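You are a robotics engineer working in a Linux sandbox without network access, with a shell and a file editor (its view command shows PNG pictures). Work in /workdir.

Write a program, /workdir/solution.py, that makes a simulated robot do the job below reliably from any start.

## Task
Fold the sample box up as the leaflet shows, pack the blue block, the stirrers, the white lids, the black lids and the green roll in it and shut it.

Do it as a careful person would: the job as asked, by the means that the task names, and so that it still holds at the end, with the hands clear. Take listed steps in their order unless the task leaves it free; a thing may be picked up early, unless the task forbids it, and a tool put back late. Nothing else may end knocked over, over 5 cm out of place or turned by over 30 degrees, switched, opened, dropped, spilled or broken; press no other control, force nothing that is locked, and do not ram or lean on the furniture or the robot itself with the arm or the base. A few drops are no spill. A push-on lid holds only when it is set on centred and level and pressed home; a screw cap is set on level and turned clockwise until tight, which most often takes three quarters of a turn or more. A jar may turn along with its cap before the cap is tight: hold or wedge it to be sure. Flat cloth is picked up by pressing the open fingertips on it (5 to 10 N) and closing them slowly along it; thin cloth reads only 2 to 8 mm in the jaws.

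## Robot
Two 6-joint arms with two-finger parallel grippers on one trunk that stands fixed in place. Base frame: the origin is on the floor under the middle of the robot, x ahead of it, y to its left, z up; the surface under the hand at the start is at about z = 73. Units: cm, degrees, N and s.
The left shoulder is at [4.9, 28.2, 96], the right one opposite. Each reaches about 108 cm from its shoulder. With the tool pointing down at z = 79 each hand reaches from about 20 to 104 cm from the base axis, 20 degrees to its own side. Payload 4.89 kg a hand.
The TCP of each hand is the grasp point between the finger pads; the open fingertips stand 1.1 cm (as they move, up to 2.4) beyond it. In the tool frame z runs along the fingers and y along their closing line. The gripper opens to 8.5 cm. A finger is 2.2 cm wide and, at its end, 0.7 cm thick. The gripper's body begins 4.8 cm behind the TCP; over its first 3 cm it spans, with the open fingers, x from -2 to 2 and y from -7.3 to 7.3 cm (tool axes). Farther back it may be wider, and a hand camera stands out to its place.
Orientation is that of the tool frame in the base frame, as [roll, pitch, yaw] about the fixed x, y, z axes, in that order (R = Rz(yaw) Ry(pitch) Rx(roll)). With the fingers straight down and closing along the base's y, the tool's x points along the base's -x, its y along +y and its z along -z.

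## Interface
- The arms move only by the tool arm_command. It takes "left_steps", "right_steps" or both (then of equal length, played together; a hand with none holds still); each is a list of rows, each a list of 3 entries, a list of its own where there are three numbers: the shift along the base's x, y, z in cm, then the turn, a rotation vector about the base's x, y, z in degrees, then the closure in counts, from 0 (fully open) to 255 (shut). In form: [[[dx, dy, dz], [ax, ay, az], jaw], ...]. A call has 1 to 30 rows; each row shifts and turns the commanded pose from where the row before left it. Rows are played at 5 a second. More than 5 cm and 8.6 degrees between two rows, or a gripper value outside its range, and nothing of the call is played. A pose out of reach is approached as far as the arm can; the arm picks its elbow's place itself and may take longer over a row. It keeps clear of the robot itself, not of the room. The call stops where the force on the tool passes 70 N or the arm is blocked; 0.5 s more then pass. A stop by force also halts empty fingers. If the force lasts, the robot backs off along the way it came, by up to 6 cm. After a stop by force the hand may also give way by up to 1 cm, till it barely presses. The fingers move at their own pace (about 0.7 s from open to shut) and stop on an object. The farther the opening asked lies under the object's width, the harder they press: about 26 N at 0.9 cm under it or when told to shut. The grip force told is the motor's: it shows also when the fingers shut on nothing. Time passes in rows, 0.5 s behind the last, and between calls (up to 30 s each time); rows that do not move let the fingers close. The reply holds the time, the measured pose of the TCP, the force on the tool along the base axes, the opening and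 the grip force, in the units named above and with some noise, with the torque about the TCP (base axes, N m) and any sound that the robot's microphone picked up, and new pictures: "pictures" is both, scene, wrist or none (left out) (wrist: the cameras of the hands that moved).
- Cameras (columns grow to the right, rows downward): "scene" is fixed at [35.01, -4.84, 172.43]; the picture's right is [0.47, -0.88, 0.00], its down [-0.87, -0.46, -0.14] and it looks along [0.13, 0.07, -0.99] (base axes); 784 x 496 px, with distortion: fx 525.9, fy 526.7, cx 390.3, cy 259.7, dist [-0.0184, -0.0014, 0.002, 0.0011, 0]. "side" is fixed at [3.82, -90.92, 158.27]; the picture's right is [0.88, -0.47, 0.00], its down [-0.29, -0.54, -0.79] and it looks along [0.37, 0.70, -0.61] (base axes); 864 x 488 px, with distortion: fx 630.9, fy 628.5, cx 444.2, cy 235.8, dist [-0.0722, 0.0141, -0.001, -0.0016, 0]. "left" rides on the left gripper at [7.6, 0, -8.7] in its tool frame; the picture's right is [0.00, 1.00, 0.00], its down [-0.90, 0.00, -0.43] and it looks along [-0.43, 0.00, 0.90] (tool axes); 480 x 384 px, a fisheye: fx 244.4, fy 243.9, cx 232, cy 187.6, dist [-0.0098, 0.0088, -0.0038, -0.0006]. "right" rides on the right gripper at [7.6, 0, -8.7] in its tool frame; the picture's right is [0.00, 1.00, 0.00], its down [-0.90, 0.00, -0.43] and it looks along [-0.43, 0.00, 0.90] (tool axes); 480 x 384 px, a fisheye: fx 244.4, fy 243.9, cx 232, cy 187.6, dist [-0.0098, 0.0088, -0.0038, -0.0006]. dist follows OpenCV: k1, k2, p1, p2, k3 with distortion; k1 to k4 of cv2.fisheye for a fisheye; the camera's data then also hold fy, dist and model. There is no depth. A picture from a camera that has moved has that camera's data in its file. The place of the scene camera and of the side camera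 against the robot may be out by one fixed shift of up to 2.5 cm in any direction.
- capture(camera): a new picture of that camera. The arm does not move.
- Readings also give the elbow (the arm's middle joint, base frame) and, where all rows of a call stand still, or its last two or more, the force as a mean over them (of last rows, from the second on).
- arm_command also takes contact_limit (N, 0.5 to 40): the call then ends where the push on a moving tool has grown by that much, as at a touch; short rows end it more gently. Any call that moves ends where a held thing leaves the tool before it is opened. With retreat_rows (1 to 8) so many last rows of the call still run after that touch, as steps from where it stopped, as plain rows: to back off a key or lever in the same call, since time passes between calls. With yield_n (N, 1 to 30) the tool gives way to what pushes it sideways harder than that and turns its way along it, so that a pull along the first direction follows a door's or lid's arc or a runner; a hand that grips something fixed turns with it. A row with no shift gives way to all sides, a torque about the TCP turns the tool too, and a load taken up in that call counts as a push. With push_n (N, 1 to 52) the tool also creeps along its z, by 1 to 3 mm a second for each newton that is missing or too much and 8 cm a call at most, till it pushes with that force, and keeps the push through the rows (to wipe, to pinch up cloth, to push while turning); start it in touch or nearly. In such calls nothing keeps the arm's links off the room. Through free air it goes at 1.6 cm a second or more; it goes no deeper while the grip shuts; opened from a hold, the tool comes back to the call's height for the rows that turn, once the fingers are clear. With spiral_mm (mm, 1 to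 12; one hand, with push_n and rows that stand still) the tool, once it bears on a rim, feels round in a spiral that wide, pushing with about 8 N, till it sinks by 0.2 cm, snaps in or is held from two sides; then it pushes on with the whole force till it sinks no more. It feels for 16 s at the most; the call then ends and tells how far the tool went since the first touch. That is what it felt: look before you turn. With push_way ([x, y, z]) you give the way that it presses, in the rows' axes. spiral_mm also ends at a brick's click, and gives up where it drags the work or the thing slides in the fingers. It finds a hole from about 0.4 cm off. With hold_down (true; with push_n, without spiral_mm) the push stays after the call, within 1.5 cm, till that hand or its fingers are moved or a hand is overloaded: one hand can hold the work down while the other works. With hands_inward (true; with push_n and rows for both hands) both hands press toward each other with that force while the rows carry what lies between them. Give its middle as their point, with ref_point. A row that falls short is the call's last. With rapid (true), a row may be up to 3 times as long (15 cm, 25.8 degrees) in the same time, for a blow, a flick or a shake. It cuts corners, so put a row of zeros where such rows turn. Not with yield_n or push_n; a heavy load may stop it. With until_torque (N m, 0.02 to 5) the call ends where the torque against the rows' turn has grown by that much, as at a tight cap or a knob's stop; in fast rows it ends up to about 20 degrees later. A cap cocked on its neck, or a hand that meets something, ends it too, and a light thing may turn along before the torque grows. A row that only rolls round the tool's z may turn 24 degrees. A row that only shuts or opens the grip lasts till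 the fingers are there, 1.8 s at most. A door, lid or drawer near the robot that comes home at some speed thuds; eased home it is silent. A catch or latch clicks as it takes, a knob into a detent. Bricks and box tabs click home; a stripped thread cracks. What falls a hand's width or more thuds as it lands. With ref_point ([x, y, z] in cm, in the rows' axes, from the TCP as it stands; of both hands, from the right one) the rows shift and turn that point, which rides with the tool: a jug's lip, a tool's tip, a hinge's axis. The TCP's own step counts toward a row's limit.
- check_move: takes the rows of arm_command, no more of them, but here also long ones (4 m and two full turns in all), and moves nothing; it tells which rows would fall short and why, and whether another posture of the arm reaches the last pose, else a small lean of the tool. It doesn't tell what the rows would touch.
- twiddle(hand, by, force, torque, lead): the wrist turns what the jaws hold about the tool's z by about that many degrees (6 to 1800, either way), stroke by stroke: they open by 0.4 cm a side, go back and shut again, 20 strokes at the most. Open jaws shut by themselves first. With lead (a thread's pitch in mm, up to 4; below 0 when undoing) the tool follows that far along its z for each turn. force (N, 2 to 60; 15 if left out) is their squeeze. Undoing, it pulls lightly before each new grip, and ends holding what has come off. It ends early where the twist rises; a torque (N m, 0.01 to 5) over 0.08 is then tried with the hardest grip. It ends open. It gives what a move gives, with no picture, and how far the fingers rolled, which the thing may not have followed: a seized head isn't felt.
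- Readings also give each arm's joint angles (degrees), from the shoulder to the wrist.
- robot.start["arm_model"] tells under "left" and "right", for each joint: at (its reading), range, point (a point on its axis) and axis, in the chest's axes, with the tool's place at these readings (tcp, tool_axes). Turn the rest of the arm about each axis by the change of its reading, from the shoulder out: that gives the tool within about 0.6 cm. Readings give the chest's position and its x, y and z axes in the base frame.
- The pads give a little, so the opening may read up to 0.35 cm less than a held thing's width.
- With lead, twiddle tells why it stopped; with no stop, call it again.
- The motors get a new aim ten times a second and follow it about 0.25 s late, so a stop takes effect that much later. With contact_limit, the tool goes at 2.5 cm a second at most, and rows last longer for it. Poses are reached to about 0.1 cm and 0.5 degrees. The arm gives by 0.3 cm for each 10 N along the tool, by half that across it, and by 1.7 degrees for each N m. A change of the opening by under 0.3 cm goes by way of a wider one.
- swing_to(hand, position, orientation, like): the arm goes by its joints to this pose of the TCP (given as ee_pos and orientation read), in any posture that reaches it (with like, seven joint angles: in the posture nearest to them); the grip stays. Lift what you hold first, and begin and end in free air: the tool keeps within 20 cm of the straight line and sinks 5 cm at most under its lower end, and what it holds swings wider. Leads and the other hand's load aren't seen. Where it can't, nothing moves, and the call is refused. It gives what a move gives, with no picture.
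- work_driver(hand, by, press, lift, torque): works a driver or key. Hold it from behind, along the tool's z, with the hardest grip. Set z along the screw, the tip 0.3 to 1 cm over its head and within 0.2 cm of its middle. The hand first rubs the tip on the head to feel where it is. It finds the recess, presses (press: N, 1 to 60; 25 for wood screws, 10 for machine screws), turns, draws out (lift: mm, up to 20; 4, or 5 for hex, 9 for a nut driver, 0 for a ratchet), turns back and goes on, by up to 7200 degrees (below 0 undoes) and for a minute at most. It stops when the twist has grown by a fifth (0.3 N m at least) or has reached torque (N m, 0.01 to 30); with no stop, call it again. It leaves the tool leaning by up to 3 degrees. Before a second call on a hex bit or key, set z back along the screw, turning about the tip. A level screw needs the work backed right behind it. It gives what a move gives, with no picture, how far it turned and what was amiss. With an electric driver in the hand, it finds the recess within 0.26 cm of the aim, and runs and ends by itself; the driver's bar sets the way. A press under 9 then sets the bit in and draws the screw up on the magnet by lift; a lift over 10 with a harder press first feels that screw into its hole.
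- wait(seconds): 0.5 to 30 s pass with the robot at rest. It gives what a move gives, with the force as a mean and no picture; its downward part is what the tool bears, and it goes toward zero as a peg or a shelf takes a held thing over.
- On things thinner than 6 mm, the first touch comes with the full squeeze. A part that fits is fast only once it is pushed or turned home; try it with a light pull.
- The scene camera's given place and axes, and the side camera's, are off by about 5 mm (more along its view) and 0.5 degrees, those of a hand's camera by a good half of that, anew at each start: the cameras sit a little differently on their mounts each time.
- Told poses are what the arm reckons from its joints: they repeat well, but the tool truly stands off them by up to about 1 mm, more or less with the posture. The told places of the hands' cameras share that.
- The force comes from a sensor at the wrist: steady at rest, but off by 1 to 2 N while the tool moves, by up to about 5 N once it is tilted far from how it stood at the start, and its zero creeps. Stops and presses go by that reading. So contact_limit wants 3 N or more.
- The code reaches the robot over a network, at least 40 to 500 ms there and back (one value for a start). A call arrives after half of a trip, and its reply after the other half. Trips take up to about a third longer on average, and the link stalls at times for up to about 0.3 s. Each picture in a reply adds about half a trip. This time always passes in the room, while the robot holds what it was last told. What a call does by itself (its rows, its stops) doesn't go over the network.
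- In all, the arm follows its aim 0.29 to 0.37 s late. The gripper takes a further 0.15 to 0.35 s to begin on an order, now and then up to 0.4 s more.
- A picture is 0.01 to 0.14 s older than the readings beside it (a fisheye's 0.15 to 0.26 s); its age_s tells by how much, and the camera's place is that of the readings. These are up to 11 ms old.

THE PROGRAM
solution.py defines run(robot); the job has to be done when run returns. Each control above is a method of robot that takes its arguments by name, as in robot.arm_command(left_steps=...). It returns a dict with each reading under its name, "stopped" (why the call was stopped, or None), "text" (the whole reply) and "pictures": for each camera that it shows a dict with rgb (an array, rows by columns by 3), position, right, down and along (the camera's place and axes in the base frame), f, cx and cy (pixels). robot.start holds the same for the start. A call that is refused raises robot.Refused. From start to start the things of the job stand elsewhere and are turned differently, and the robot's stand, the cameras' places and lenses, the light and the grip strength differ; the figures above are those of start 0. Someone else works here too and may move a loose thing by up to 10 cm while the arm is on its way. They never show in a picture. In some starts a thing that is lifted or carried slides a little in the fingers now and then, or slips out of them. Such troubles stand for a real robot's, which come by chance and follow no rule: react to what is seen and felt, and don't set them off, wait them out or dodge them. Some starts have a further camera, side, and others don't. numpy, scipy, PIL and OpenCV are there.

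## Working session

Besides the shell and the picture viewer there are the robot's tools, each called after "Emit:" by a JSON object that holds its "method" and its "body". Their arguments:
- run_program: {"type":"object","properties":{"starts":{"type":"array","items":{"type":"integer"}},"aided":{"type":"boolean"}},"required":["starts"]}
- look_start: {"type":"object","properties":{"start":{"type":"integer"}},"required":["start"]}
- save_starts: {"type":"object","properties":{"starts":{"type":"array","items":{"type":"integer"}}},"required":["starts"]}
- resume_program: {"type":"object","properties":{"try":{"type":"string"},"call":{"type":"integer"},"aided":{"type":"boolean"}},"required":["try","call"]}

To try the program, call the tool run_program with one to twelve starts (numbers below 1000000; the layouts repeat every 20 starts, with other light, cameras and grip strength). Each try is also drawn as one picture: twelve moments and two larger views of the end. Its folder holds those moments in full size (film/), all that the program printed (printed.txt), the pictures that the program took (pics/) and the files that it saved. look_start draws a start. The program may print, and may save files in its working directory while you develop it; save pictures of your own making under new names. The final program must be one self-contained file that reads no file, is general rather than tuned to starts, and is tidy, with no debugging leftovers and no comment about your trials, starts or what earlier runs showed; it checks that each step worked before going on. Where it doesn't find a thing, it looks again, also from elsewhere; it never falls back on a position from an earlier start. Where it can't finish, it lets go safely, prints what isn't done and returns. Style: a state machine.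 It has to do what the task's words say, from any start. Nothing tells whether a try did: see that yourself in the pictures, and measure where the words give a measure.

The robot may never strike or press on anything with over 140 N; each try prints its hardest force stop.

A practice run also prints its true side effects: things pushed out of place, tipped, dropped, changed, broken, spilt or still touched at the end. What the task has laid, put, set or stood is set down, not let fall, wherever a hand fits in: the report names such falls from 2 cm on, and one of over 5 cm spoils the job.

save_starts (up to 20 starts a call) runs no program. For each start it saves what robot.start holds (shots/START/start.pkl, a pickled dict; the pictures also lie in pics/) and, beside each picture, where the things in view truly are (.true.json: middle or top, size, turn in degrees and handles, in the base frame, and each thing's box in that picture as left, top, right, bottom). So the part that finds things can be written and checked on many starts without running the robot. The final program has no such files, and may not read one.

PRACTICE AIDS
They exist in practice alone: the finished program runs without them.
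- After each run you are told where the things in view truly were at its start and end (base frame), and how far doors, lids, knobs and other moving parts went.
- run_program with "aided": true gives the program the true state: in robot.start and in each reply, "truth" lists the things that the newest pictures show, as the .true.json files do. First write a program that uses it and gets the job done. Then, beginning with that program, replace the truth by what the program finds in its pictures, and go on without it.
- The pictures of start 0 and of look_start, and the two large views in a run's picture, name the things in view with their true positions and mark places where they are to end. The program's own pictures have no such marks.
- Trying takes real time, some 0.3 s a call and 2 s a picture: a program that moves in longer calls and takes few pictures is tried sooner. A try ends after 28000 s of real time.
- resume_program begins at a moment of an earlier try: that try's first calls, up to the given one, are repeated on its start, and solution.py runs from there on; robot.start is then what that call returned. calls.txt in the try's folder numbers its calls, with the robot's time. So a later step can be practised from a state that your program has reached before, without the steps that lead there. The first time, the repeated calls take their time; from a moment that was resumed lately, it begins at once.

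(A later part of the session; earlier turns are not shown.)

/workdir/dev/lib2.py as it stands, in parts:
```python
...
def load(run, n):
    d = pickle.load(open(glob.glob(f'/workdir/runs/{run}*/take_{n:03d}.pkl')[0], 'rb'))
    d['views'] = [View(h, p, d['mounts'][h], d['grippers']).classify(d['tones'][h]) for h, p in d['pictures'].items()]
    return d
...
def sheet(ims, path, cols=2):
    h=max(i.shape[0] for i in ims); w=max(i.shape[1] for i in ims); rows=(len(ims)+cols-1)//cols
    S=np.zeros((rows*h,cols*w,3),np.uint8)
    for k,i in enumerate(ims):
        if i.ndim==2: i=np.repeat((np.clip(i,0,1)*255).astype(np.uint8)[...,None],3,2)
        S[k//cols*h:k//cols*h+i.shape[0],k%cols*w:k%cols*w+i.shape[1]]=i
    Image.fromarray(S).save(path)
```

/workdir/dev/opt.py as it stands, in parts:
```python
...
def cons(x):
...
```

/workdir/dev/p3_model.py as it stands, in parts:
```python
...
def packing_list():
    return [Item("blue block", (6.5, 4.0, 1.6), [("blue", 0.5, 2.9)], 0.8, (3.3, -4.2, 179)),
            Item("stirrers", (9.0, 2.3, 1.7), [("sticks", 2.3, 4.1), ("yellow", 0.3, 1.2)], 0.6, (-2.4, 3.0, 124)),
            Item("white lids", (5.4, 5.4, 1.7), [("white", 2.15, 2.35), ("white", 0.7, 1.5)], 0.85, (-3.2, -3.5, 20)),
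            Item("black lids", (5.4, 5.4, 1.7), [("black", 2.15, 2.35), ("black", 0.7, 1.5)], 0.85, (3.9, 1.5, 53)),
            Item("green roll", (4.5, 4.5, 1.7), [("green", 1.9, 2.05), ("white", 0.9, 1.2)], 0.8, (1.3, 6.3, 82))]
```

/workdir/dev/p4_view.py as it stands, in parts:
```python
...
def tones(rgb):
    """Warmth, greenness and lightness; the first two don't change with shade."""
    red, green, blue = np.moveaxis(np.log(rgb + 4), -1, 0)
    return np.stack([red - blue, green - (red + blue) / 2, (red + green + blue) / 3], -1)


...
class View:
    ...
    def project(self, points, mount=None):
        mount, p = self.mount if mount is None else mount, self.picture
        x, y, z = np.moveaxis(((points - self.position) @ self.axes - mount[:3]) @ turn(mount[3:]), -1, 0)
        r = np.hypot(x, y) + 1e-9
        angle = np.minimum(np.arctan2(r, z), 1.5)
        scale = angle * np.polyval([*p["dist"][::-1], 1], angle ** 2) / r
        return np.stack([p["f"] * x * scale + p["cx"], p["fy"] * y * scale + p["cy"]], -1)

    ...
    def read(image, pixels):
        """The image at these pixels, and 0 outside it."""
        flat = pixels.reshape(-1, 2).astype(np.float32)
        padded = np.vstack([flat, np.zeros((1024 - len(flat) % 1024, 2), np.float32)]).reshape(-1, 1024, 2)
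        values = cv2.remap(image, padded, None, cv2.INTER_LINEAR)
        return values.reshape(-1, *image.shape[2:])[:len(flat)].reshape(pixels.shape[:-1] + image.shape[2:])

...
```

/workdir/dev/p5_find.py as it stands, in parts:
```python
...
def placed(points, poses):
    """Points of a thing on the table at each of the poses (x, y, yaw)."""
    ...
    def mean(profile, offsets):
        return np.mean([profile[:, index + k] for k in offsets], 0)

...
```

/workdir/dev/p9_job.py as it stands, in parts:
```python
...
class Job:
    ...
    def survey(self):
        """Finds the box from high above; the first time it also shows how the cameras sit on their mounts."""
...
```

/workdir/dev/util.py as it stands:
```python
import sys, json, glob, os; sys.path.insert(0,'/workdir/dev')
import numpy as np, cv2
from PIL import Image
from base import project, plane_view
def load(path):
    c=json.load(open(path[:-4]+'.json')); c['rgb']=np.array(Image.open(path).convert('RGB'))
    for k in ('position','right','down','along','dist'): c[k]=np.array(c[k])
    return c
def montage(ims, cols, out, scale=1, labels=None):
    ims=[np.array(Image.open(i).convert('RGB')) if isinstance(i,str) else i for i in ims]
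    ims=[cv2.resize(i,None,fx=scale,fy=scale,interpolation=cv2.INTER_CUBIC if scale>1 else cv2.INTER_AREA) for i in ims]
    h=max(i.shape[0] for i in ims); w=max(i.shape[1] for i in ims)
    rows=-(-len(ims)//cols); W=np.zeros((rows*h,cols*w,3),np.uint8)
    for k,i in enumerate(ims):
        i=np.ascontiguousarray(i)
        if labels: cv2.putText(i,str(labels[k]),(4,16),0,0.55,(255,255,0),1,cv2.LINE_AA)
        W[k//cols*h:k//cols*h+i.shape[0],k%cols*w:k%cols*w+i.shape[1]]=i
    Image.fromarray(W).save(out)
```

```bash
cd /workdir && cat dev/lib.py | head -60; cat dev/t8.py; cat dev/opt.py; cat dev/smoke.py
```

```text
import glob, pickle, sys, os, time, json
src=''.join(open(f).read() for f in sorted(glob.glob('/workdir/dev/p[0-9]_*.py')))
exec(compile(src,'lib','exec'))
np.set_printoptions(suppress=True, precision=2, linewidth=200)
from util import montage
from PIL import Image
def own_gripper(p,width=OPEN):
    R=np.array([p['right'],p['down'],p['along']]).T
    C=np.array([[0,1,0],[-0.9026,0,-0.4305],[-0.4305,0,0.9026]]).T
    axes=R@C.T
    return (np.array(p['position'])-axes@[7.6,0,-8.7],axes,width)
def survey(s):
    out,t0=pickle.load(open(glob.glob(f'/workdir/runs/*_start{s}/survey.pkl')[0],'rb'))
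    T={t['name']:t for t in t0}
    for _,_,tr in out: T.update({t['name']:t for t in tr})
    mounts={h:np.zeros(6) for h in HANDS}; V={}; tone={}
    for tag,p,_ in out:
        for h in HANDS:
            v=View(h,p[h],mounts[h],[own_gripper(p[k]) for k in HANDS])
            if h not in tone: tone[h]=v.table_tone()
            V[tag+h[0]]=v.classify(tone[h])
    return V,T,mounts
from lib2 import *
ims=[]
for f in sorted(glob.glob(f'/workdir/runs/02[67]*/take_*.pkl')):
    d=pickle.load(open(f,'rb')); run=f.split('/')[3]
    if not d['tag'].startswith(('PACK','CLEAR')) or len(d['pictures'])!=1: continue
    h=list(d['pictures'])[0]; tcp,ax,w=d['grippers'][HANDS.index(h)]
    if w<7: continue
    d=load(run,d['n']); it=min(packing_list(),key=lambda i:np.linalg.norm(np.array(d['truth'][i.name]['centre'][:2])-tcp[:2])); t=d['truth'][it.name]
    c=np.array(t['centre']); Fm=Frame(*c[:2],0,attitude(ax)[2]); v=d['views'][0]; lv=round(c[2]-73-it.height/2,1); lv=0.3 if lv>0.15 else 0
    p,m=search_item(v,it,[*tcp[:2],0],1.8,lv); q,_=fit_item(v,it,p,lv)
    print(run,d['n'],it.name.ljust(10),h[0],f'm{m:.2f}',Fm.to_local([*p[:2],0])[:2],'fit',Fm.to_local([*q[:2],0])[:2],'mount',d['mounts'][h])
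    if run.startswith('027') and len(ims)<20:
        px=v.project(np.array([*c[:2],74.])).astype(int); im=cv2.resize((255*(v.picture['rgb']/255.)**0.7).astype(np.uint8),None,fx=3,fy=3,interpolation=cv2.INTER_CUBIC)
        for pose,col in ((q,(255,0,255)),(np.array([*c[:2],t['yaw']]),(0,255,0))):
            for z in (lv,lv+it.height):
                for x,y in (v.project(placed(it.outline(0,z)[0],pose))+0.5)*3-0.5: cv2.circle(im,(int(round(x)),int(round(y))),1,col,-1)
        ims.append(im[max(0,px[1]*3-170):px[1]*3+170,max(0,px[0]*3-130):px[0]*3+130])
sheet(ims,'/workdir/pics/a.png',7)
import numpy as np, sys
from scipy.optimize import minimize
rng=np.random.default_rng(int(sys.argv[1]))
IT=[(6.5,4.0),(9,2.3),(5.4,5.4),(5.4,5.4),(4.5,4.5)]
def rect_pts(hx,hy,n=5):
    t=np.linspace(-1,1,n); return np.vstack([np.c_[t*hx,t*0+hy],np.c_[t*hx,t*0-hy],np.c_[t*0+hx,t*hy],np.c_[t*0-hx,t*hy]])
def tf(P,p):
    c,s=np.cos(p[2]),np.sin(p[2]); return P@np.array([[c,s],[-s,c]])+p[:2]
def sd(P,k,p):
    c,s=np.cos(p[2]),np.sin(p[2]); Q=(P-p[:2])@np.array([[c,-s],[s,c]]); L,W=IT[k]
    if L==W: return np.linalg.norm(Q,axis=1)-L/2
    d=abs(Q)-[L/2,W/2]; return np.linalg.norm(np.maximum(d,0),axis=1)+np.minimum(d.max(1),0)
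a=np.linspace(0,2*np.pi,24,endpoint=False)
OUT=[np.c_[np.cos(a),np.sin(a)]*L/2 if L==W else rect_pts(L/2,W/2,7) for L,W in IT]
def cons(x):
    X=x[:15].reshape(5,3); o=[]
    for k,p in enumerate(X):
        W=IT[k][1]; P=tf(OUT[k],p)
        o+=[P[:,0].min()+6.4,7.1-P[:,0].max(),9.0-P[:,1].max(),9.0+P[:,1].min()]
        for s in (1,-1):
            F=tf(rect_pts(1.1,0.55,3)+[0,s*(W/2+0.55)],p)
            K=tf(np.array([[-1.35,s*(W/2+2.65)],[1.35,s*(W/2+2.65)]]),p)
            o+=list(K[:,0]+6.8)+list(9.5-abs(K[:,1]))+list(np.maximum(7.17-K[:,0],np.minimum(4.0-abs(K[:,1]),9.5-K[:,0])))
            for j in range(k): o.append(sd(F,j,X[j]).min())
        for j in range(k): o.append(min(sd(P,j,X[j]).min(),sd(tf(OUT[j],X[j]),k,p).min()))
    return np.array(o)-x[15]
best=[]
import time; t=time.time()
while time.time()-t<150:
    x=np.r_[np.c_[rng.uniform(-4,5,5),rng.uniform(-6,6,5),rng.choice([0,np.pi/2,0.8,-0.8],5)+rng.normal(0,.1,5)].ravel(),-1]
    r=minimize(lambda x:-x[15],x,jac=lambda x:-np.eye(16)[15],constraints={'type':'ineq','fun':cons},method='SLSQP',options={'maxiter':40})
    m=(cons(r.x)+r.x[15]).min(); best.append((m,r.x))
best.sort(key=lambda b:-b[0])
print(len(best))
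for m,x in best[:4]: print(round(m,2),[(round(float(p[0]),1),round(float(p[1]),1),round(np.degrees(p[2])%180)) for p in x[:15].reshape(5,3)])
"""kinematic dry run: catches python errors"""
from lib2 import *
d=load('026_start4',21); st=pickle.load(open('/workdir/runs/026_start4/state_021.pkl','rb'))
class Fake:
    class Refused(Exception): pass
    def __init__(s):
        s.start=st['start']; s.r=dict(st['start']); s.r.update(stopped=None,text=''); s.t=0; s.n=0
    def arm_command(s,**kw):
        s.r=dict(s.r); s.n+=1
        for h in HANDS:
            if h+'_steps' not in kw: continue
            rows=kw[h+'_steps']; assert 0<len(rows)<=30
            p=np.array(s.r[h+'_ee_pos']); R=Rotation.from_euler('xyz',s.r[h+'_orientation'],degrees=True).as_matrix()
            for sh,w,j in rows:
                assert np.linalg.norm(sh)<=5 and np.linalg.norm(w)<=8.6; p=p+sh; R=turn(w)@R
            if 'push_n' in kw: p[2]-=0.3
            s.r[h+'_ee_pos']=p.tolist(); s.r[h+'_orientation']=Rotation.from_matrix(R).as_euler('xyz',degrees=True).tolist()
            s.r[h+'_grip_width']=OPEN*(1-j/255)
        s.t+=len(rows)*0.2+0.7
        return s.r
    def check_move(s,**kw): return {'text':'ok'}
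def take(self,hands=HANDS): self.views=[v for v in d['views'] if v.name in hands]
Scene.take=take
Scene.follow_box=lambda s,sh:0.0
Scene.spot=lambda s,i,a,sh:True
def rc(s,angles,names): s.angles=dict(angles)
Scene.read_creases=rc
Carrier.holds=lambda s:True
_bite=bite
def bite(rig,side,corner,out,length,newtons):
    rig.felt=lambda side: out*newtons
    return _bite(rig,side,corner,out,length,newtons)
import lib; lib.bite=bite
F=Fake(); job=Job(F); sc=job.scene; sc.pose=st['pose']; sc.wide_views=d['views']; sc.take()
for i,p in zip(sc.items,st['items']): i.pose=p
job.survey=lambda: job.unchecked or State.CHOOSE
job.run(); print(F.t,F.n,sc.pose)
```

```bash
cd /workdir && for s in 4 13 10; do echo "--- $s"; awk '/^== /{tag=$2} /spot /{print tag, $0}' runs/027_start$s/log.txt | grep -E "^CHECK_PACK" | cut -c1-120 | sed 's/  */ /g' | uniq | tail -12; done; ./S 027_start10 118 170 'crease\|check' | cut -c1-170
```

```text
--- 4
CHECK_PACK spot stirrers r1.8 seen [ 39.33 4.05 110.44] err [0.03 0.05] -8
CHECK_PACK spot stirrers r1.8 seen [ 39.35 4.05 -69.83] err [0.05 0.05] -8
CHECK_PACK spot white lids r1.8 seen [37.4 18.93 -0. ] err [ 0.1 -0.07]
CHECK_PACK spot white lids r1.8 seen [37.33 18.98 -0. ] err [ 0.03 -0.02]
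CHECK_PACK spot white lids r1.8 seen [38.49 -2.22 -0. ] err [ 0.09 -0.12]
CHECK_PACK spot white lids r1.8 seen [38.49 -2.2 -0. ] err [ 0.09 -0.1 ]
CHECK_PACK spot black lids r1.8 seen [ 42.51 -15.89 -0. ] err [-0.09 0.11]
CHECK_PACK spot black lids r1.8 seen [ 42.24 -16.13 -0. ] err [-0.06 0.07]
CHECK_PACK spot black lids r1.8 seen [ 42.24 -16.12 -0. ] err [-0.06 0.08]
CHECK_PACK spot black lids r1.8 seen [ 42.28 -16.1 -0. ] err [-0.12 0.1 ]
CHECK_PACK spot black lids r1.8 seen [ 42.38 -16.05 -0. ] err [-0.12 0.05]
CHECK_PACK spot black lids r1.8 seen [ 42.38 -16.06 -0. ] err [-0.12 0.04]
--- 13
CHECK_PACK spot blue block r1.8 seen [ 55.1 1.16 -31.98] err [0.2 0.06] 0
CHECK_PACK spot blue block r1.8 seen [ 55.1 1.16 -32.04] err [0.2 0.06] -0
CHECK_PACK spot stirrers r1.8 seen [ 54.04 9.58 -43.9 ] err [-0.16 -0.02] 33
CHECK_PACK spot stirrers r1.8 seen [ 54.83 10.13 -63.71] err [0.63 0.53] 13
CHECK_PACK spot stirrers r1.8 seen [62.31 21.88 94.97] err [ 0.11 -0.12] 3
CHECK_PACK spot stirrers r1.8 seen [62.35 21.77 93.98] err [ 0.15 -0.23] 2
CHECK_PACK spot stirrers r1.8 seen [ 62.34 21.75 -86.31] err [ 0.14 -0.25] 2
CHECK_PACK spot stirrers r1.8 seen [ 62.31 22.02 -86.03] err [0.11 0.02] 2
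CHECK_PACK spot stirrers r1.8 seen [62.55 21.81 94.99] err [ 0.15 -0.29] 3
CHECK_PACK spot stirrers r1.8 seen [ 62.55 21.79 -85.09] err [ 0.15 -0.31] 3
--- 10
CHECK_PACK spot blue block r1.8 seen [42.97 2. 0.49] err [-0.03 -0. ] -1
CHECK_PACK spot blue block r1.8 seen [42.97 2.01 0.63] err [-0.03 0.01] -0
CHECK_PACK spot stirrers r1.8 seen [ 37.05 9.35 -50.66] err [0.25 0.25] -3
CHECK_PACK spot stirrers r1.8 seen [ 37.06 9.39 -51.08] err [0.26 0.29] -3
CHECK_PACK spot white lids r1.8 seen [35.82 2.65 -0. ] err [ 0.12 -0.05]
CHECK_PACK spot white lids r1.8 seen [35.83 2.66 -0. ] err [ 0.13 -0.04]
CHECK_PACK spot black lids r1.8 seen [ 40.19 -10.52 -0. ] err [0.09 0.18]
CHECK_PACK spot black lids r1.8 seen [ 40.18 -10.52 -0. ] err [0.08 0.18]
CHECK_PACK spot black lids r1.8 seen [ 40.16 -10.54 -0. ] err [0.06 0.16]
CHECK_PACK spot black lids r1.8 seen [ 40.15 -10.51 -0. ] err [0.05 0.19]
  [118] SEE right box[38.8, 6.2, 73.1] yaw0.0 RBE=83 LBE=84 WT=92 IW=87
    fit T [38.72  6.4  -0.46] share 0.94 err [-0.08  0.2  -0.46] 
== FOLD lift the back wall (after call 118, cpu 12)
  [119] t=251.6 | L 12.00,12.02,15.89 F0,-0,0 | R 2.99,-1.81,5.50 F0,0,1
  [120] t=254.2 cl | R 3.04,-1.81,0.64 F0,0,0
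  [121] t=255.8 press | R 3.09,-1.79,0.32 F-8,-5,45
  [122] SEE left box[38.8, 6.2, 73.1] yaw0.0 RS=89 LS=89 RFE=90 RBE=83 LBE=84 FW=89 WT=92 IW=87
    fit T [38.78  6.43 -0.63] share 0.94 err [-0.02  0.23 -0.63] 
  [123] t=258.6 | L 11.31,11.41,8.89 F0,0,0 w0.60 | r 50N
  [124] t=261.1 | L 11.34,10.58,0.03 F0,19,6 w0.60 | r 50N
  [125] t=265.3 | L 9.56,16.72,3.70 F1,0,0 w0.60 | r 47N
== CHECK_FOLD lift the back wall (after call 125, cpu 12)
  [126] t=266.5 | L 9.53,16.74,6.89 F-0,-0,0 w0.60 | R 2.96,-1.86,2.78 F-0,0,1 stopped in row 4 (right hand): the held thing left the tool
  [127] t=269.0 | L 4.94,7.50,15.98 F0,0,0 | R 5.00,-7.54,15.95 F0,0,0
  [128] SEE left box[38.9, 6.1, 73.1] yaw-1.0 RBE=83 LBE=84 WT=92 IW=87 BW=12
  [129] SEE right box[38.9, 6.1, 73.1] yaw-1.0 RBE=83 LBE=84 WT=92 IW=87 BW=12
    fit T [38.84  6.31 -1.07] share 0.95 err [-0.06  0.21 -0.07] BW=9
    fit T [38.85  6.35 -0.7 ] share 0.63 err [-0.05  0.25  0.3 ] 
    fit T [38.87  6.31 -1.13] share 0.95 err [-0.03  0.21 -0.13] BW=9
== FOLD raise the back wall (after call 129, cpu 13)
  [130] t=273.1 | L 23.95,6.96,18.02 F0,0,-0 | R -0.01,-4.04,5.45 F0,0,0
  [131] t=275.8 cl | R 0.01,-4.04,0.74 F-0,0,3
  [132] t=277.3 press | R -0.09,-4.03,0.58 F0,-1,24
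  [133] SEE left box[38.9, 6.2, 73.1] yaw-1.0 RS=89 RFE=90 LFE=90 RBE=83 LBE=84 FW=90 WT=92 IW=87 BW=12
    fit T [39.01  6.27 -1.06] share 0.93 err [ 0.11  0.07 -0.06] BW=10
  [134] t=284.2 | L 9.25,4.96,20.78 F1,-0,-0 w0.00 | r 26N
  [135] t=288.5 | L 29.72,4.94,20.02 F0,-0,-1 w0.00 | r 25N
== CHECK_FOLD raise the back wall (after call 135, cpu 13)
  [136] t=292.0 | L 4.91,7.47,16.00 F0,0,0 | R 5.03,-7.58,15.95 F-0,0,1
  [137] SEE left box[38.9, 6.2, 73.1] yaw-1.0 RS=90 LS=90 RBE=84 LBE=84 WT=93 BW=32
  [138] SEE right box[38.9, 6.2, 73.1] yaw-1.0 RS=90 LS=90 RBE=84 LBE=84 WT=93 BW=32
    fit T [38.9   6.3  -0.97] share 0.83 err [-0.    0.1   0.03] BW=32
    fit T [38.9   6.29 -1.  ] share 0.54 err [ 0.    0.09 -0.  ] BW=13
    fit T [38.87  6.3  -0.97] share 0.86 err [-0.03  0.1   0.03] BW=32
== FOLD fold the right wing up (after call 138, cpu 14)
  [139] t=295.2 | L 9.16,1.98,6.18 F1,0,-0 | R 20.75,-15.14,15.95 F0,0,0
  [140] t=298.3 cl | L 11.32,1.93,0.74 F0,-0,3
  [141] t=299.9 press | L 11.29,1.93,0.35 F-9,3,43
  [142] SEE right box[38.9, 6.2, 73.1] yaw-1.0 RS=90 LS=90 RBE=83 LBE=84
    fit T [38.95  6.33 -0.92] share 0.96 err [0.05 0.13 0.08] 
  [143] t=302.7 | l 46N | R 20.75,-15.12,8.92 F0,-0,1 w0.00
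  [144] t=305.2 | l 46N | R 20.82,-14.25,-0.07 F1,-13,4 w0.00
  [145] t=312.0 | l 46N | R 20.84,-7.62,0.63 F0,-0,5 w0.00
  [146] t=313.9 | l 46N | R 20.84,-12.73,7.98 F0,0,0 w0.00
== CHECK_FOLD fold the right wing up (after call 146, cpu 14)
  [147] t=317.9 | L 4.92,7.48,15.70 F0,0,1 | R 4.92,-7.54,15.90 F0,-0,0
  [148] SEE left box[39.0, 6.1, 73.1] yaw0.0 RBE=83 LBE=84 WT=93 IW=86 BW=3
  [149] SEE right box[39.0, 6.1, 73.1] yaw0.0 RBE=83 LBE=84 WT=93 IW=86 BW=3
    fit T [38.97  6.32 -0.8 ] share 0.53 err [-0.03  0.22 -0.8 ] BW=33 RW=92
    fit T [38.97  6.33 -0.79] share 0.57 err [-0.03  0.23 -0.79] BW=33
    fit T [38.99  6.3  -0.75] share 0.91 err [-0.01  0.2  -0.75] BW=3 RW=91
== FOLD fold the left wing up (after call 149, cpu 14)
  [150] t=321.3 | L 20.69,15.03,15.72 F1,-0,-0 | R 9.17,-2.07,6.11 F1,0,1
  [151] t=324.4 cl | R 11.28,-2.04,0.56 F0,0,1
  [152] t=326.0 press | R 11.30,-2.04,0.27 F-9,-5,42 w8.60
  [153] SEE left box[39.0, 6.1, 73.1] yaw0.0 RS=90 LS=90 RBE=83 LBE=84 RW=91
    fit T [39.    6.35 -0.78] share 0.87 err [ 0.    0.25 -0.78] RW=91
  [154] t=328.9 | L 20.76,15.04,8.70 F0,-0,0 w0.00 | r 47N
  [155] t=331.4 | L 20.80,14.12,0.00 F-2,13,10 w0.00 | r 47N
  [156] t=338.1 | L 20.78,7.73,0.57 F-0,5,9 w0.00 | r 46N
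  [157] t=340.0 | L 20.73,12.66,7.68 F-0,-0,0 w0.00 | r 46N
== CHECK_FOLD fold the left wing up (after call 157, cpu 15)
  [158] t=344.1 | L 4.91,7.43,15.65 F0,0,0 | R 4.90,-7.53,15.53 F0,0,0
  [159] SEE left box[39.1, 6.2, 73.1] yaw-1.0 RBE=83 LBE=84 WT=93 IW=86 BW=3
  [160] SEE right box[39.1, 6.2, 73.1] yaw-1.0 RBE=83 LBE=84 WT=93 IW=86 BW=3
    fit T [39.04  6.35 -0.77] share 0.53 err [-0.06  0.15  0.23] BW=33 RW=91 LW=92
    fit T [39.03  6.32 -0.94] share 0.85 err [-0.07  0.12  0.06] BW=3 RW=89
    fit T [39.02  6.32 -1.05] share 0.91 err [-0.08  0.12 -0.05] BW=3 RW=90 LW=91
== FOLD fold the lid's flap up (after call 160, cpu 15)
  [161] t=348.9 | L 28.89,4.44,17.70 F0,-0,0 | R 9.08,-2.07,5.75 F0,0,1
  [162] t=352.0 cl | R 11.22,-2.03,0.38 F-1,-0,5
  [163] t=353.6 press | R 11.25,-2.01,0.29 F-9,-6,43
  [164] SEE left box[39.1, 6.2, 73.1] yaw-1.0 RS=90 LS=90 RBE=83 LBE=84 RW=91 LW=93
    fit T [39.15  6.34 -0.82] share 0.86 err [0.05 0.14 0.18] RW=91 LW=91
  [165] t=356.6 | L 32.24,4.40,8.73 F0,0,0 w0.00 | r 45N
  [166] t=359.2 | L 31.62,4.43,-0.02 F11,0,5 w0.00 | r 45N
  [167] t=360.3 | L 31.61,4.45,-0.01 F18,-2,4 w0.00 | r 45N
  [168] t=367.0 | L 25.72,4.43,1.72 F4,-0,2 w0.00 | r 45N
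  [169] t=368.7 | L 30.03,4.45,7.67 F-0,-0,0 w0.00 | r 45N
== CHECK_FOLD fold the lid's flap up (after call 169, cpu 15)
  [170] t=374.4 | L 4.89,7.39,15.68 F1,0,-0 | R 4.97,-7.53,15.56 F1,0,1
```

```bash
cd /workdir && cat > dev/t9.py <<'EOF'
from lib2 import *
name=sys.argv[1]; keys=sys.argv[2].split(','); ims=[]
for a in sys.argv[3:]:
    run,n=a.split(':'); d=load(run,int(n)); t=d['truth'][name]; c=np.array(t['centre'])
    v=min(d['views'],key=lambda v:np.linalg.norm(v.position-c)); px=v.project(c).astype(int); r=60
    sl=(slice(max(0,px[1]-r),px[1]+r),slice(max(0,px[0]-r),px[0]+r))
    up=lambda m: cv2.resize(np.ascontiguousarray(m[sl]),None,fx=2.5,fy=2.5,interpolation=cv2.INTER_CUBIC)
    ims+=[up((255*(v.picture['rgb']/255.)**0.7).astype(np.uint8))]+[up(v.maps[k]) for k in keys]
    it=[i for i in packing_list() if i.name==name][0]
    print(a,[ (col, (v.read(v.tones,v.project(placed(p,[*c[:2],t['yaw']])))-[*d['tones'][v.name],0]).mean(0)) for col,p in it.marks], 'table light', np.median(v.tones[...,2][v.maps['table']>0.8]))
sheet(ims,'/workdir/pics/a.png',2*(len(keys)+1))
EOF
ls runs/027_start10 | grep take | tr '\n' ' '; cd dev && python3 t9.py "black lids" black,ground 027_start10:234 027_start10:258 027_start10:270 027_start10:254
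```

```text
take_003.pkl take_006.pkl take_010.pkl take_016.pkl take_020.pkl take_026.pkl take_030.pkl take_035.pkl take_039.pkl take_044.pkl take_048.pkl take_055.pkl take_058.pkl take_062.pkl take_068.pkl take_072.pkl take_082.pkl take_086.pkl take_091.pkl take_095.pkl take_100.pkl take_104.pkl take_110.pkl take_114.pkl take_118.pkl take_122.pkl take_129.pkl take_133.pkl take_138.pkl take_142.pkl take_149.pkl take_153.pkl take_160.pkl take_164.pkl take_172.pkl take_176.pkl take_184.pkl take_191.pkl take_195.pkl take_203.pkl take_210.pkl take_214.pkl take_222.pkl take_229.pkl take_233.pkl take_241.pkl take_251.pkl take_254.pkl take_258.pkl take_263.pkl take_266.pkl take_270.pkl take_275.pkl take_278.pkl take_282.pkl take_287.pkl take_290.pkl Traceback (most recent call last):
  File "/workdir/dev/t9.py", line 4, in <module>
    run,n=a.split(':'); d=load(run,int(n)); t=d['truth'][name]; c=np.array(t['centre'])
                          ~~~~^^^^^^^^^^^^
  File "/workdir/dev/lib2.py", line 3, in load
    d = pickle.load(open(glob.glob(f'/workdir/runs/{run}*/take_{n:03d}.pkl')[0], 'rb'))
                         ~~~~~~~~~~~~~~~~~~~~~~~~~~~~~~~~~~~~~~~~~~~~~~~~~~~^^^
IndexError: list index out of range
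```

```bash
cd /workdir/dev && python3 t9.py "black lids" black,ground 027_start10:233 027_start10:258 027_start10:270 027_start10:254 026_start16:10 027_start4:6 2>&1 | cut -c1-250
```

```text
027_start10:233 [('black', array([-0.39,  0.01,  4.04])), ('black', array([-0.41,  0.01,  4.32]))] table light 4.4476233
027_start10:258 [('black', array([-0.39,  0.01,  4.48])), ('black', array([-0.4 ,  0.01,  4.75]))] table light 4.339032
027_start10:270 [('black', array([-0.39,  0.01,  4.46])), ('black', array([-0.4 ,  0.01,  4.73]))] table light 4.316402
027_start10:254 [('black', array([-0.37,  0.01,  3.79])), ('black', array([-0.42,  0.01,  3.89]))] table light 4.283275
026_start16:10 [('black', array([-0.42, -0.01,  0.  ])), ('black', array([-0.42, -0.01,  0.  ]))] table light 4.386274
027_start4:6 [('black', array([-0.37,  0.  ,  4.29])), ('black', array([-0.42,  0.01,  4.4 ]))] table light 4.423855
```

View /workdir/pics/a.png

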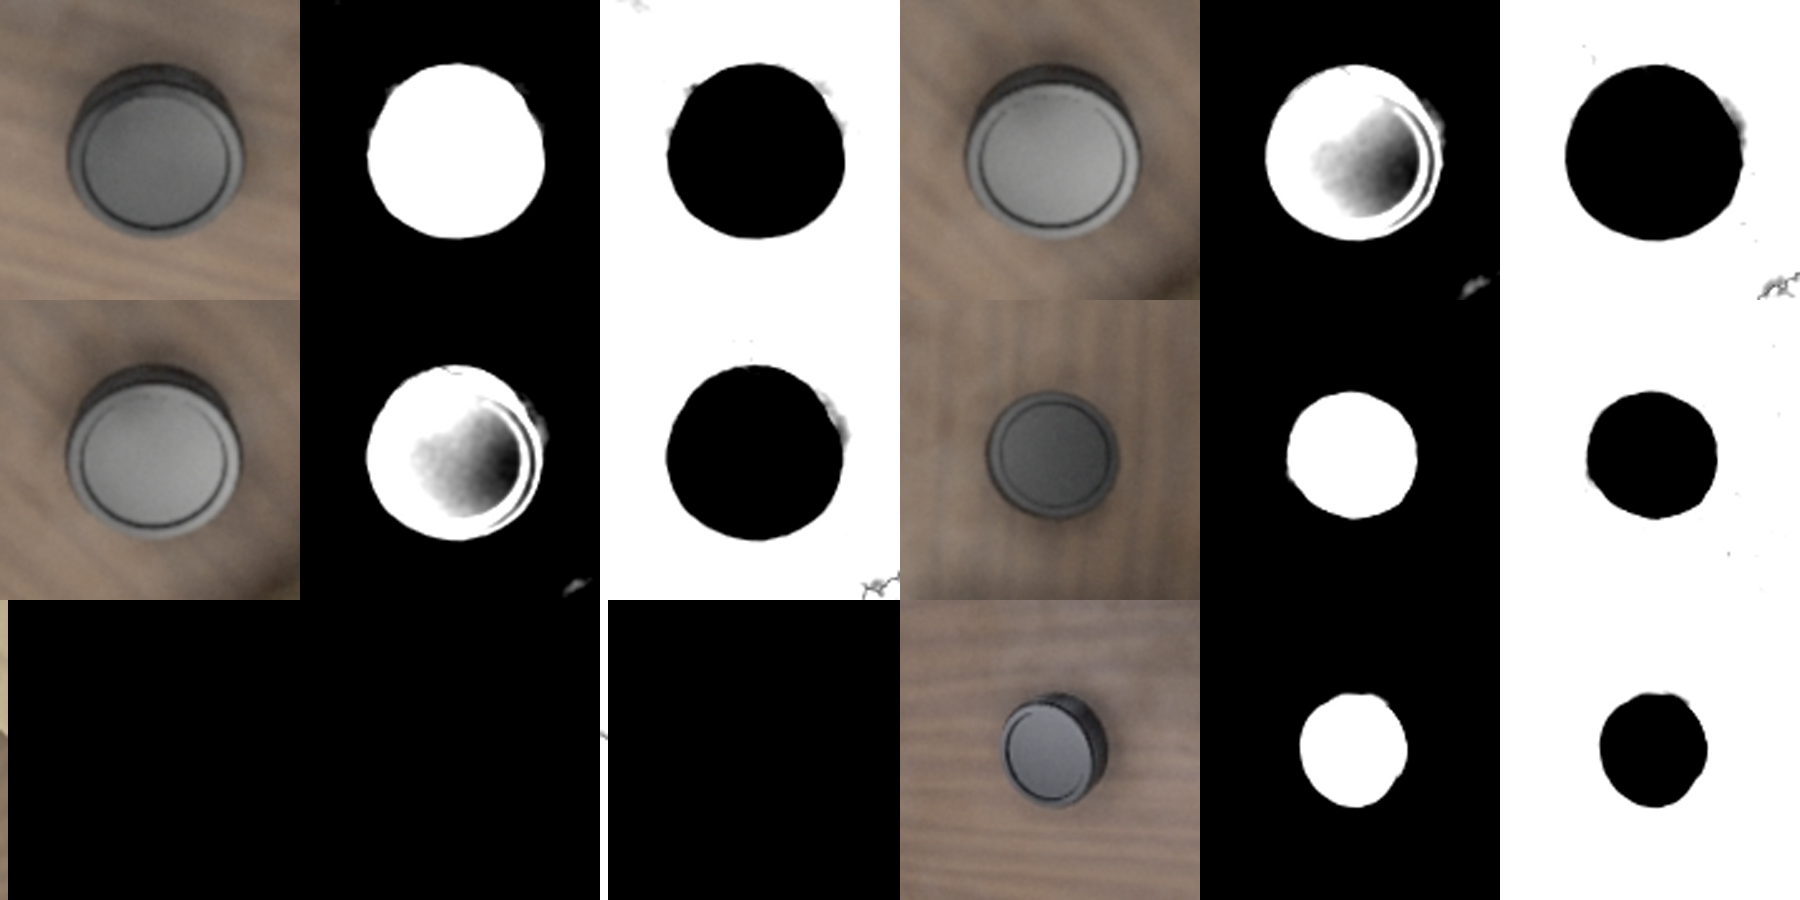

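```bash
cd /workdir/dev && cat > t10.py <<'EOF'
from lib2 import *
R={'white lids':[], 'black lids':[]}
items={i.name:i for i in packing_list()}
def add(v,T,tag):
    tl=np.median(v.tones[...,2][(v.maps['table']>0.8)&(v.clear>0)]) if (v.maps['table']>0.8).sum()>500 else 4.4
    for n in R:
        if n not in T: continue
        c=np.array(T[n]['centre']); P=np.vstack([placed(p+[0,0,c[2]-73.85],[*c[:2],0]) for _,p in items[n].marks]); px=v.project(P)
        if v.read(v.clear,px).min()<0.99: continue
        t=v.read(v.tones,px)
        if v.read(v.maps['ground'],px).mean()>0.2: continue
        R[n].append((np.percentile(t[:,2],10)-tl,np.median(t[:,2])-tl,np.percentile(t[:,2],90)-tl,tl,tag))
for s in range(20,32):
    V,T,_=survey(s)
    for k,v in V.items(): add(v,T,f'{s}{k}')
for f in sorted(glob.glob(f'/workdir/runs/02[67]*/take_*.pkl'))[::3]:
    d=pickle.load(open(f,'rb')); run=f.split('/')[3]; d=load(run,d['n'])
    for v in d['views']: add(v,d['truth'],f"{run}:{d['n']}{v.name[0]}")
for n,r in R.items():
    a=np.array([x[:4] for x in r]); print(n,len(r)); print(np.percentile(a,[0,2,10,50,90,98,100],axis=0).T)
    o=np.argsort(a[:,1]); print([(r[k][4],round(r[k][1],2)) for k in (o[:8] if n[0]=='w' else o[-8:])])
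EOF
python3 t10.py
```

```text
white lids 103
[[0.16 0.24 0.47 0.63 0.77 0.85 1.46]
 [0.57 0.67 0.69 0.81 0.89 1.02 1.72]
 [0.57 0.73 0.75 0.86 0.92 1.06 1.74]
 [3.74 4.27 4.32 4.49 4.59 4.69 4.99]]
[('26Al', np.float32(0.57)), ('027_start10:229r', np.float32(0.65)), ('027_start4:377r', np.float32(0.67)), ('026_start7:25l', np.float32(0.68)), ('027_start7:123l', np.float32(0.68)), ('027_start4:452r', np.float32(0.68)), ('027_start7:243l', np.float32(0.68)), ('027_start7:154l', np.float32(0.68))]
black lids 82
[[-1.16 -0.95 -0.79 -0.37 -0.03  0.06  0.13]
 [-0.73 -0.65 -0.55 -0.11  0.25  0.34  0.37]
 [-0.65 -0.59 -0.41  0.02  0.35  0.44  0.47]
 [ 4.27  4.31  4.37  4.47  4.61  4.74  4.75]]
[('027_start4:86r', np.float32(0.27)), ('23Ar', np.float32(0.28)), ('30Br', np.float32(0.31)), ('26Ar', np.float32(0.33)), ('26Br', np.float32(0.33)), ('29Ar', np.float32(0.34)), ('027_start4:114r', np.float32(0.34)), ('027_start4:25r', np.float32(0.37))]
```

```bash
cd /workdir && ./S 027_start10 172 247 'crease\|fit\|SEE' | cut -c1-150; python3 - <<'EOF'
import pickle
d=pickle.load(open('/workdir/runs/027_start10/take_229.pkl','rb'))
for k,t in d['truth'].items():
    if not k.startswith('sample box '): print(t)
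EOF
```

```text
== PACK pack the blue block (after call 172, cpu 16)
  [173] t=377.2 | R -0.06,-26.05,18.52 F1,-0,0
  [174] check ok
  [175] t=381.2 | L 24.83,19.38,7.71 F0,-0,0
    spot blue block r1.8 seen [ 64.22  25.64 -12.23] err [0.02 0.14] -0
  [177] check ok
  [178] t=382.7 | L 24.82,19.52,2.79 F0,-0,0 w6.44
  [179] t=384.4 cl | L 24.79,19.55,0.24 F0,-0,0 w6.44
  [180] t=386.2 | L 24.77,19.56,0.32 F0,0,0 w4.00
  [181] t=387.3 | L 24.76,19.56,2.89 F0,0,-1 w4.00
  [182] t=389.6 | L 0.99,17.36,2.96 F0,-0,-0 w4.00
  [183] t=391.2 | L 1.00,17.35,2.95 F0,0,-0 w4.00
  [185] t=392.4 | L 0.99,17.34,5.94 F0,0,-0 w4.00
  [186] t=394.9 | L 3.97,-4.37,5.91 F0,-0,-0 w4.00
  [187] t=397.8 cl | L 4.02,-4.38,0.48 F-0,0,2 w4.00
  [188] t=400.7 | L 3.99,-4.36,8.23 F0,-0,-0 w4.67
== CHECK_PACK pack the blue block (after call 188, cpu 17)
  [189] t=404.8 | L 5.04,7.33,15.65 F0,-0,0 | R 4.87,-7.58,15.62 F-0,-0,0
    spot blue block r1.8 seen [42.97  2.    0.49] err [-0.03 -0.  ] -1
    spot blue block r1.8 seen [42.97  2.01  0.63] err [-0.03  0.01] -0
== PACK pack the stirrers (after call 191, cpu 17)
  [192] t=407.2 | L -0.00,25.79,18.61 F1,-0,0
  [193] check ok
  [194] t=413.0 | R -7.98,-24.57,7.65 F0,-0,1
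    spot stirrers r1.8 seen [ 30.23 -18.09 -66.5 ] err [-0.17  0.31] -1
  [196] check ok
  [197] t=414.6 | R -8.61,-24.65,2.70 F0,0,1 w4.71
  [198] t=416.4 cl | R -8.59,-24.61,0.15 F-0,0,1 w4.71
  [199] t=418.1 | R -8.61,-24.61,0.20 F-0,0,0 w2.32
  [200] t=419.2 | R -8.66,-24.62,2.77 F0,0,0 w2.32
  [201] t=420.5 | R -5.17,-17.56,2.79 F0,-0,0 w2.32
  [202] t=426.4 | R -5.14,-17.51,2.77 F0,-0,0 w2.32
  [204] t=427.7 | R -5.17,-17.53,5.77 F1,0,0 w2.32
  [205] t=429.9 | R -2.13,2.46,5.80 F0,-0,0 w2.32
  [206] t=432.8 cl | R -2.14,2.50,0.41 F-0,-1,4 w2.28
  [207] t=435.4 | R -2.19,2.44,8.12 F0,-0,0 w2.97
== CHECK_PACK pack the stirrers (after call 207, cpu 17)
  [208] t=438.3 | L 5.00,7.35,15.64 F0,0,0 | R 4.83,-7.59,15.57 F0,-0,1
    spot stirrers r1.8 seen [ 37.05   9.35 -50.66] err [0.25 0.25] -3
    spot stirrers r1.8 seen [ 37.06   9.39 -51.08] err [0.26 0.29] -3
== PACK pack the white lids (after call 210, cpu 17)
  [211] t=440.6 | R -0.23,-26.12,18.56 F0,-0,0
  [212] check ok
  [213] t=445.1 | L -11.70,19.76,7.63 F0,-0,0
    spot white lids r1.8 seen [27.63 26.49 -0.  ] err [0.13 0.09]
  [215] check ok
  [216] t=446.7 | L -11.77,19.81,2.70 F0,-0,0 w7.84
  [217] t=448.4 cl | L -11.69,19.87,0.19 F0,-0,0 w7.84
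  [218] t=450.8 | L -11.72,19.85,0.29 F0,-0,-0 w5.29
  [219] t=451.9 | L -11.74,19.85,2.94 F0,-0,-0 w5.29
  [220] t=453.3 | L -4.83,17.40,2.90 F0,-0,-0 w5.29
  [221] t=455.0 | L -4.91,17.39,2.91 F0,-0,-0 w5.29
  [223] t=456.2 | L -4.92,17.41,5.92 F0,-0,-0 w5.29
  [224] t=458.6 | L -3.15,-3.58,5.88 F0,-0,-0 w5.29
  [225] t=461.6 cl | L -3.13,-3.57,0.55 F-1,0,4 w5.29
  [226] t=464.1 | L -3.11,-3.54,8.17 F0,1,-0 w6.16
== CHECK_PACK pack the white lids (after call 226, cpu 18)
  [227] t=468.6 | L 5.08,7.33,15.67 F0,-0,0 | R 4.81,-7.56,15.62 F-0,-1,0
    spot white lids r1.8 seen [35.82  2.65 -0.  ] err [ 0.12 -0.05]
    spot white lids r1.8 seen [35.83  2.66 -0.  ] err [ 0.13 -0.04]
== PACK pack the black lids (after call 229, cpu 18)
  [230] t=470.9 | L 0.03,25.84,18.61 F-0,0,-0
  [231] check ok
  [232] t=475.0 | R 4.82,-23.93,7.73 F-0,0,0
    spot black lids r1.8 seen [ 43.17 -17.69   0.  ] err [-0.43 -0.09]
  [234] check ok
  [235] t=477.3 | R 4.25,-24.09,2.72 F0,0,1 w7.89
  [236] t=479.0 cl | R 4.29,-24.06,0.20 F0,-0,1 w7.89
  [237] t=481.4 | R 4.30,-24.08,0.33 F0,-0,0 w5.24
  [238] t=482.6 | R 4.24,-24.09,2.96 F-0,-0,-0 w5.24
  [239] t=483.9 | R 0.82,-17.61,2.96 F0,-0,1 w5.24
  [240] t=486.0 | R 0.76,-17.57,2.96 F0,-0,0 w5.24
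  [242] t=487.2 | R 0.74,-17.60,5.93 F-0,0,-0 w5.24
  [243] t=488.4 | R 0.57,-17.68,6.38 F0,-0,0 w5.24
  [244] t=489.3 | R 0.77,-17.58,5.90 F-0,-0,0 w5.24
  [245] t=492.6 cl | R 0.80,-17.58,0.27 F0,0,1 w5.24 stopped in row 2 (right hand): TOUCH
  [246] t=495.3 | R 1.04,-17.55,8.50 F0,0,0 w6.12
!! Failed the box is out of sight
== RECOVER pack the black lids (after call 246, cpu 19)
  [247] t=497.2 | L 0.04,25.87,18.61 F0,0,0
{'name': 'sample box', 'centre': [39.1, 6.2, 73.1], 'size': [19.3, 15.3, 0.3], 'yaw': -91.0, 'tilt': 0, 'foot_top_z': [73.0, 73.3]}
{'name': 'blue block', 'centre': [43.0, 2.0, 74.1], 'size': [6.5, 4.0, 1.6], 'yaw': 1.0, 'tilt': 0, 'foot_top_z': [73.3, 74.9]}
{'name': 'stirrers', 'centre': [36.8, 9.1, 74.1], 'size': [9.0, 2.3, 1.7], 'yaw': -48.0, 'tilt': 0, 'foot_top_z': [73.3, 75.0]}
{'name': 'white lids', 'centre': [35.7, 2.7, 74.1], 'size': [5.4, 5.4, 1.7], 'yaw': -129.0, 'tilt': 0, 'foot_top_z': [73.3, 75.0]}
{'name': 'black lids', 'centre': [43.6, -17.6, 73.8], 'size': [5.4, 5.4, 1.7], 'yaw': 4.0, 'tilt': 0, 'foot_top_z': [73.0, 74.7]}
{'name': 'green roll', 'centre': [37.5, 26.8, 73.8], 'size': [4.5, 4.5, 1.7], 'yaw': -75.0, 'tilt': 0, 'foot_top_z': [73.0, 74.7]}
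{'name': 'folded blue t-shirt', 'centre': [43.1, 50.8, 75.9], 'size': [28.6, 37.2, 2.0], 'yaw': -89.0, 'tilt': 0, 'foot_top_z': [74.6, 77.1]}
{'name': 'folded red t-shirt', 'centre': [43.8, 51.1, 73.9], 'size': [28.6, 37.2, 2.0], 'yaw': -91.0, 'tilt': 0, 'foot_top_z': [72.6, 75.2]}
{'name': 'brass thumb nut', 'centre': [42.7, -40.7, 79.9], 'size': [3.0, 3.0, 1.6], 'yaw': -90.0, 'tilt': 0, 'foot_top_z': [79.1, 80.7]}
{'name': 'rusty wheel', 'centre': [34.7, -29.5, 74.1], 'size': [4.8, 4.8, 2.2], 'yaw': -90.0, 'tilt': 0, 'foot_top_z': [73.0, 75.2]}
{'name': 'leaflet', 'centre': [83.0, 7.5, 86.3], 'size': [42.0, 19.3, 26.5], 'yaw': -88.0, 'tilt': 0, 'foot_top_z': [73.0, 99.5]}
```

```bash
cd /workdir/dev && nproc && sed -e 's/+list(np.maximum(7.17-K\[:,0\],np.minimum(4.0-abs(K\[:,1\]),9.5-K\[:,0\])))/+list(7.17-K[:,0])/' opt.py > opt2.py && cat >> opt.py <<'EOF'
x=np.r_[np.array([(3.3,-4.2,np.radians(179)),(-2.4,3.0,np.radians(124)),(-3.2,-3.5,np.radians(20)),(3.9,1.5,np.radians(53)),(1.3,6.3,np.radians(82))]).ravel(),0]
print('present',cons(x).min())
EOF
(OMP_NUM_THREADS=1 python3 opt.py 1 > /tmp/o1 & OMP_NUM_THREADS=1 python3 opt2.py 2 > /tmp/o2 & OMP_NUM_THREADS=1 python3 opt2.py 3 > /tmp/o3 & wait); cat /tmp/o1 /tmp/o2 /tmp/o3
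```

```text
2
126
0.51 [(3.3, -4.2, 179), (-2.4, 3.0, 124), (-3.2, -3.5, 20), (3.9, 1.5, 53), (1.3, 6.3, 82)]
0.44 [(-2.7, -0.8, 0), (-0.4, 4.3, 136), (-0.9, -5.9, 111), (4.0, -2.6, 170), (4.2, 5.2, 56)]
0.39 [(-2.8, 0.2, 0), (-1.4, 5.1, 18), (-1.3, -4.9, 125), (3.6, 0.9, 36), (4.5, -4.5, 140)]
0.25 [(-2.3, 3.7, 28), (-1.8, -5.3, 33), (3.9, -0.4, 90), (4.0, 5.3, 58), (-2.3, -1.4, 140)]
present 0.4667711588070258
135
0.59 [(-2.1, -0.6, 17), (-1.5, 4.9, 35), (-0.7, -5.7, 111), (3.8, 3.2, 165), (4.3, -3.4, 7)]
0.43 [(3.0, 4.3, 7), (1.0, -3.3, 105), (-3.3, 3.5, 172), (-3.3, -3.6, 7), (4.4, -1.4, 7)]
0.39 [(-1.5, -4.5, 0), (-1.6, 5.2, 32), (-0.9, 0.6, 114), (4.0, 3.7, 175), (4.5, -3.0, 5)]
0.33 [(3.5, -3.8, 180), (-2.6, -4.3, 124), (-1.7, 1.8, 8), (4.1, 2.3, 180), (0.8, 6.4, 98)]
134
0.36 [(2.9, -0.8, 143), (1.5, 5.0, 142), (1.3, -6.0, 69), (-3.4, -2.6, 160), (-2.7, 3.5, 32)]
0.3 [(3.0, -4.7, 37), (2.6, 4.5, 139), (-3.4, 3.8, 180), (0.0, -0.6, 150), (-3.9, -4.1, 9)]
0.27 [(3.6, 1.9, 0), (-2.5, 4.1, 109), (-3.4, -3.2, 20), (1.4, -6.0, 111), (1.8, 6.4, 108)]
0.25 [(2.3, 5.0, 46), (0.8, -3.9, 105), (4.2, -0.5, 168), (-3.5, -3.8, 20), (-3.9, 4.1, 8)]
```

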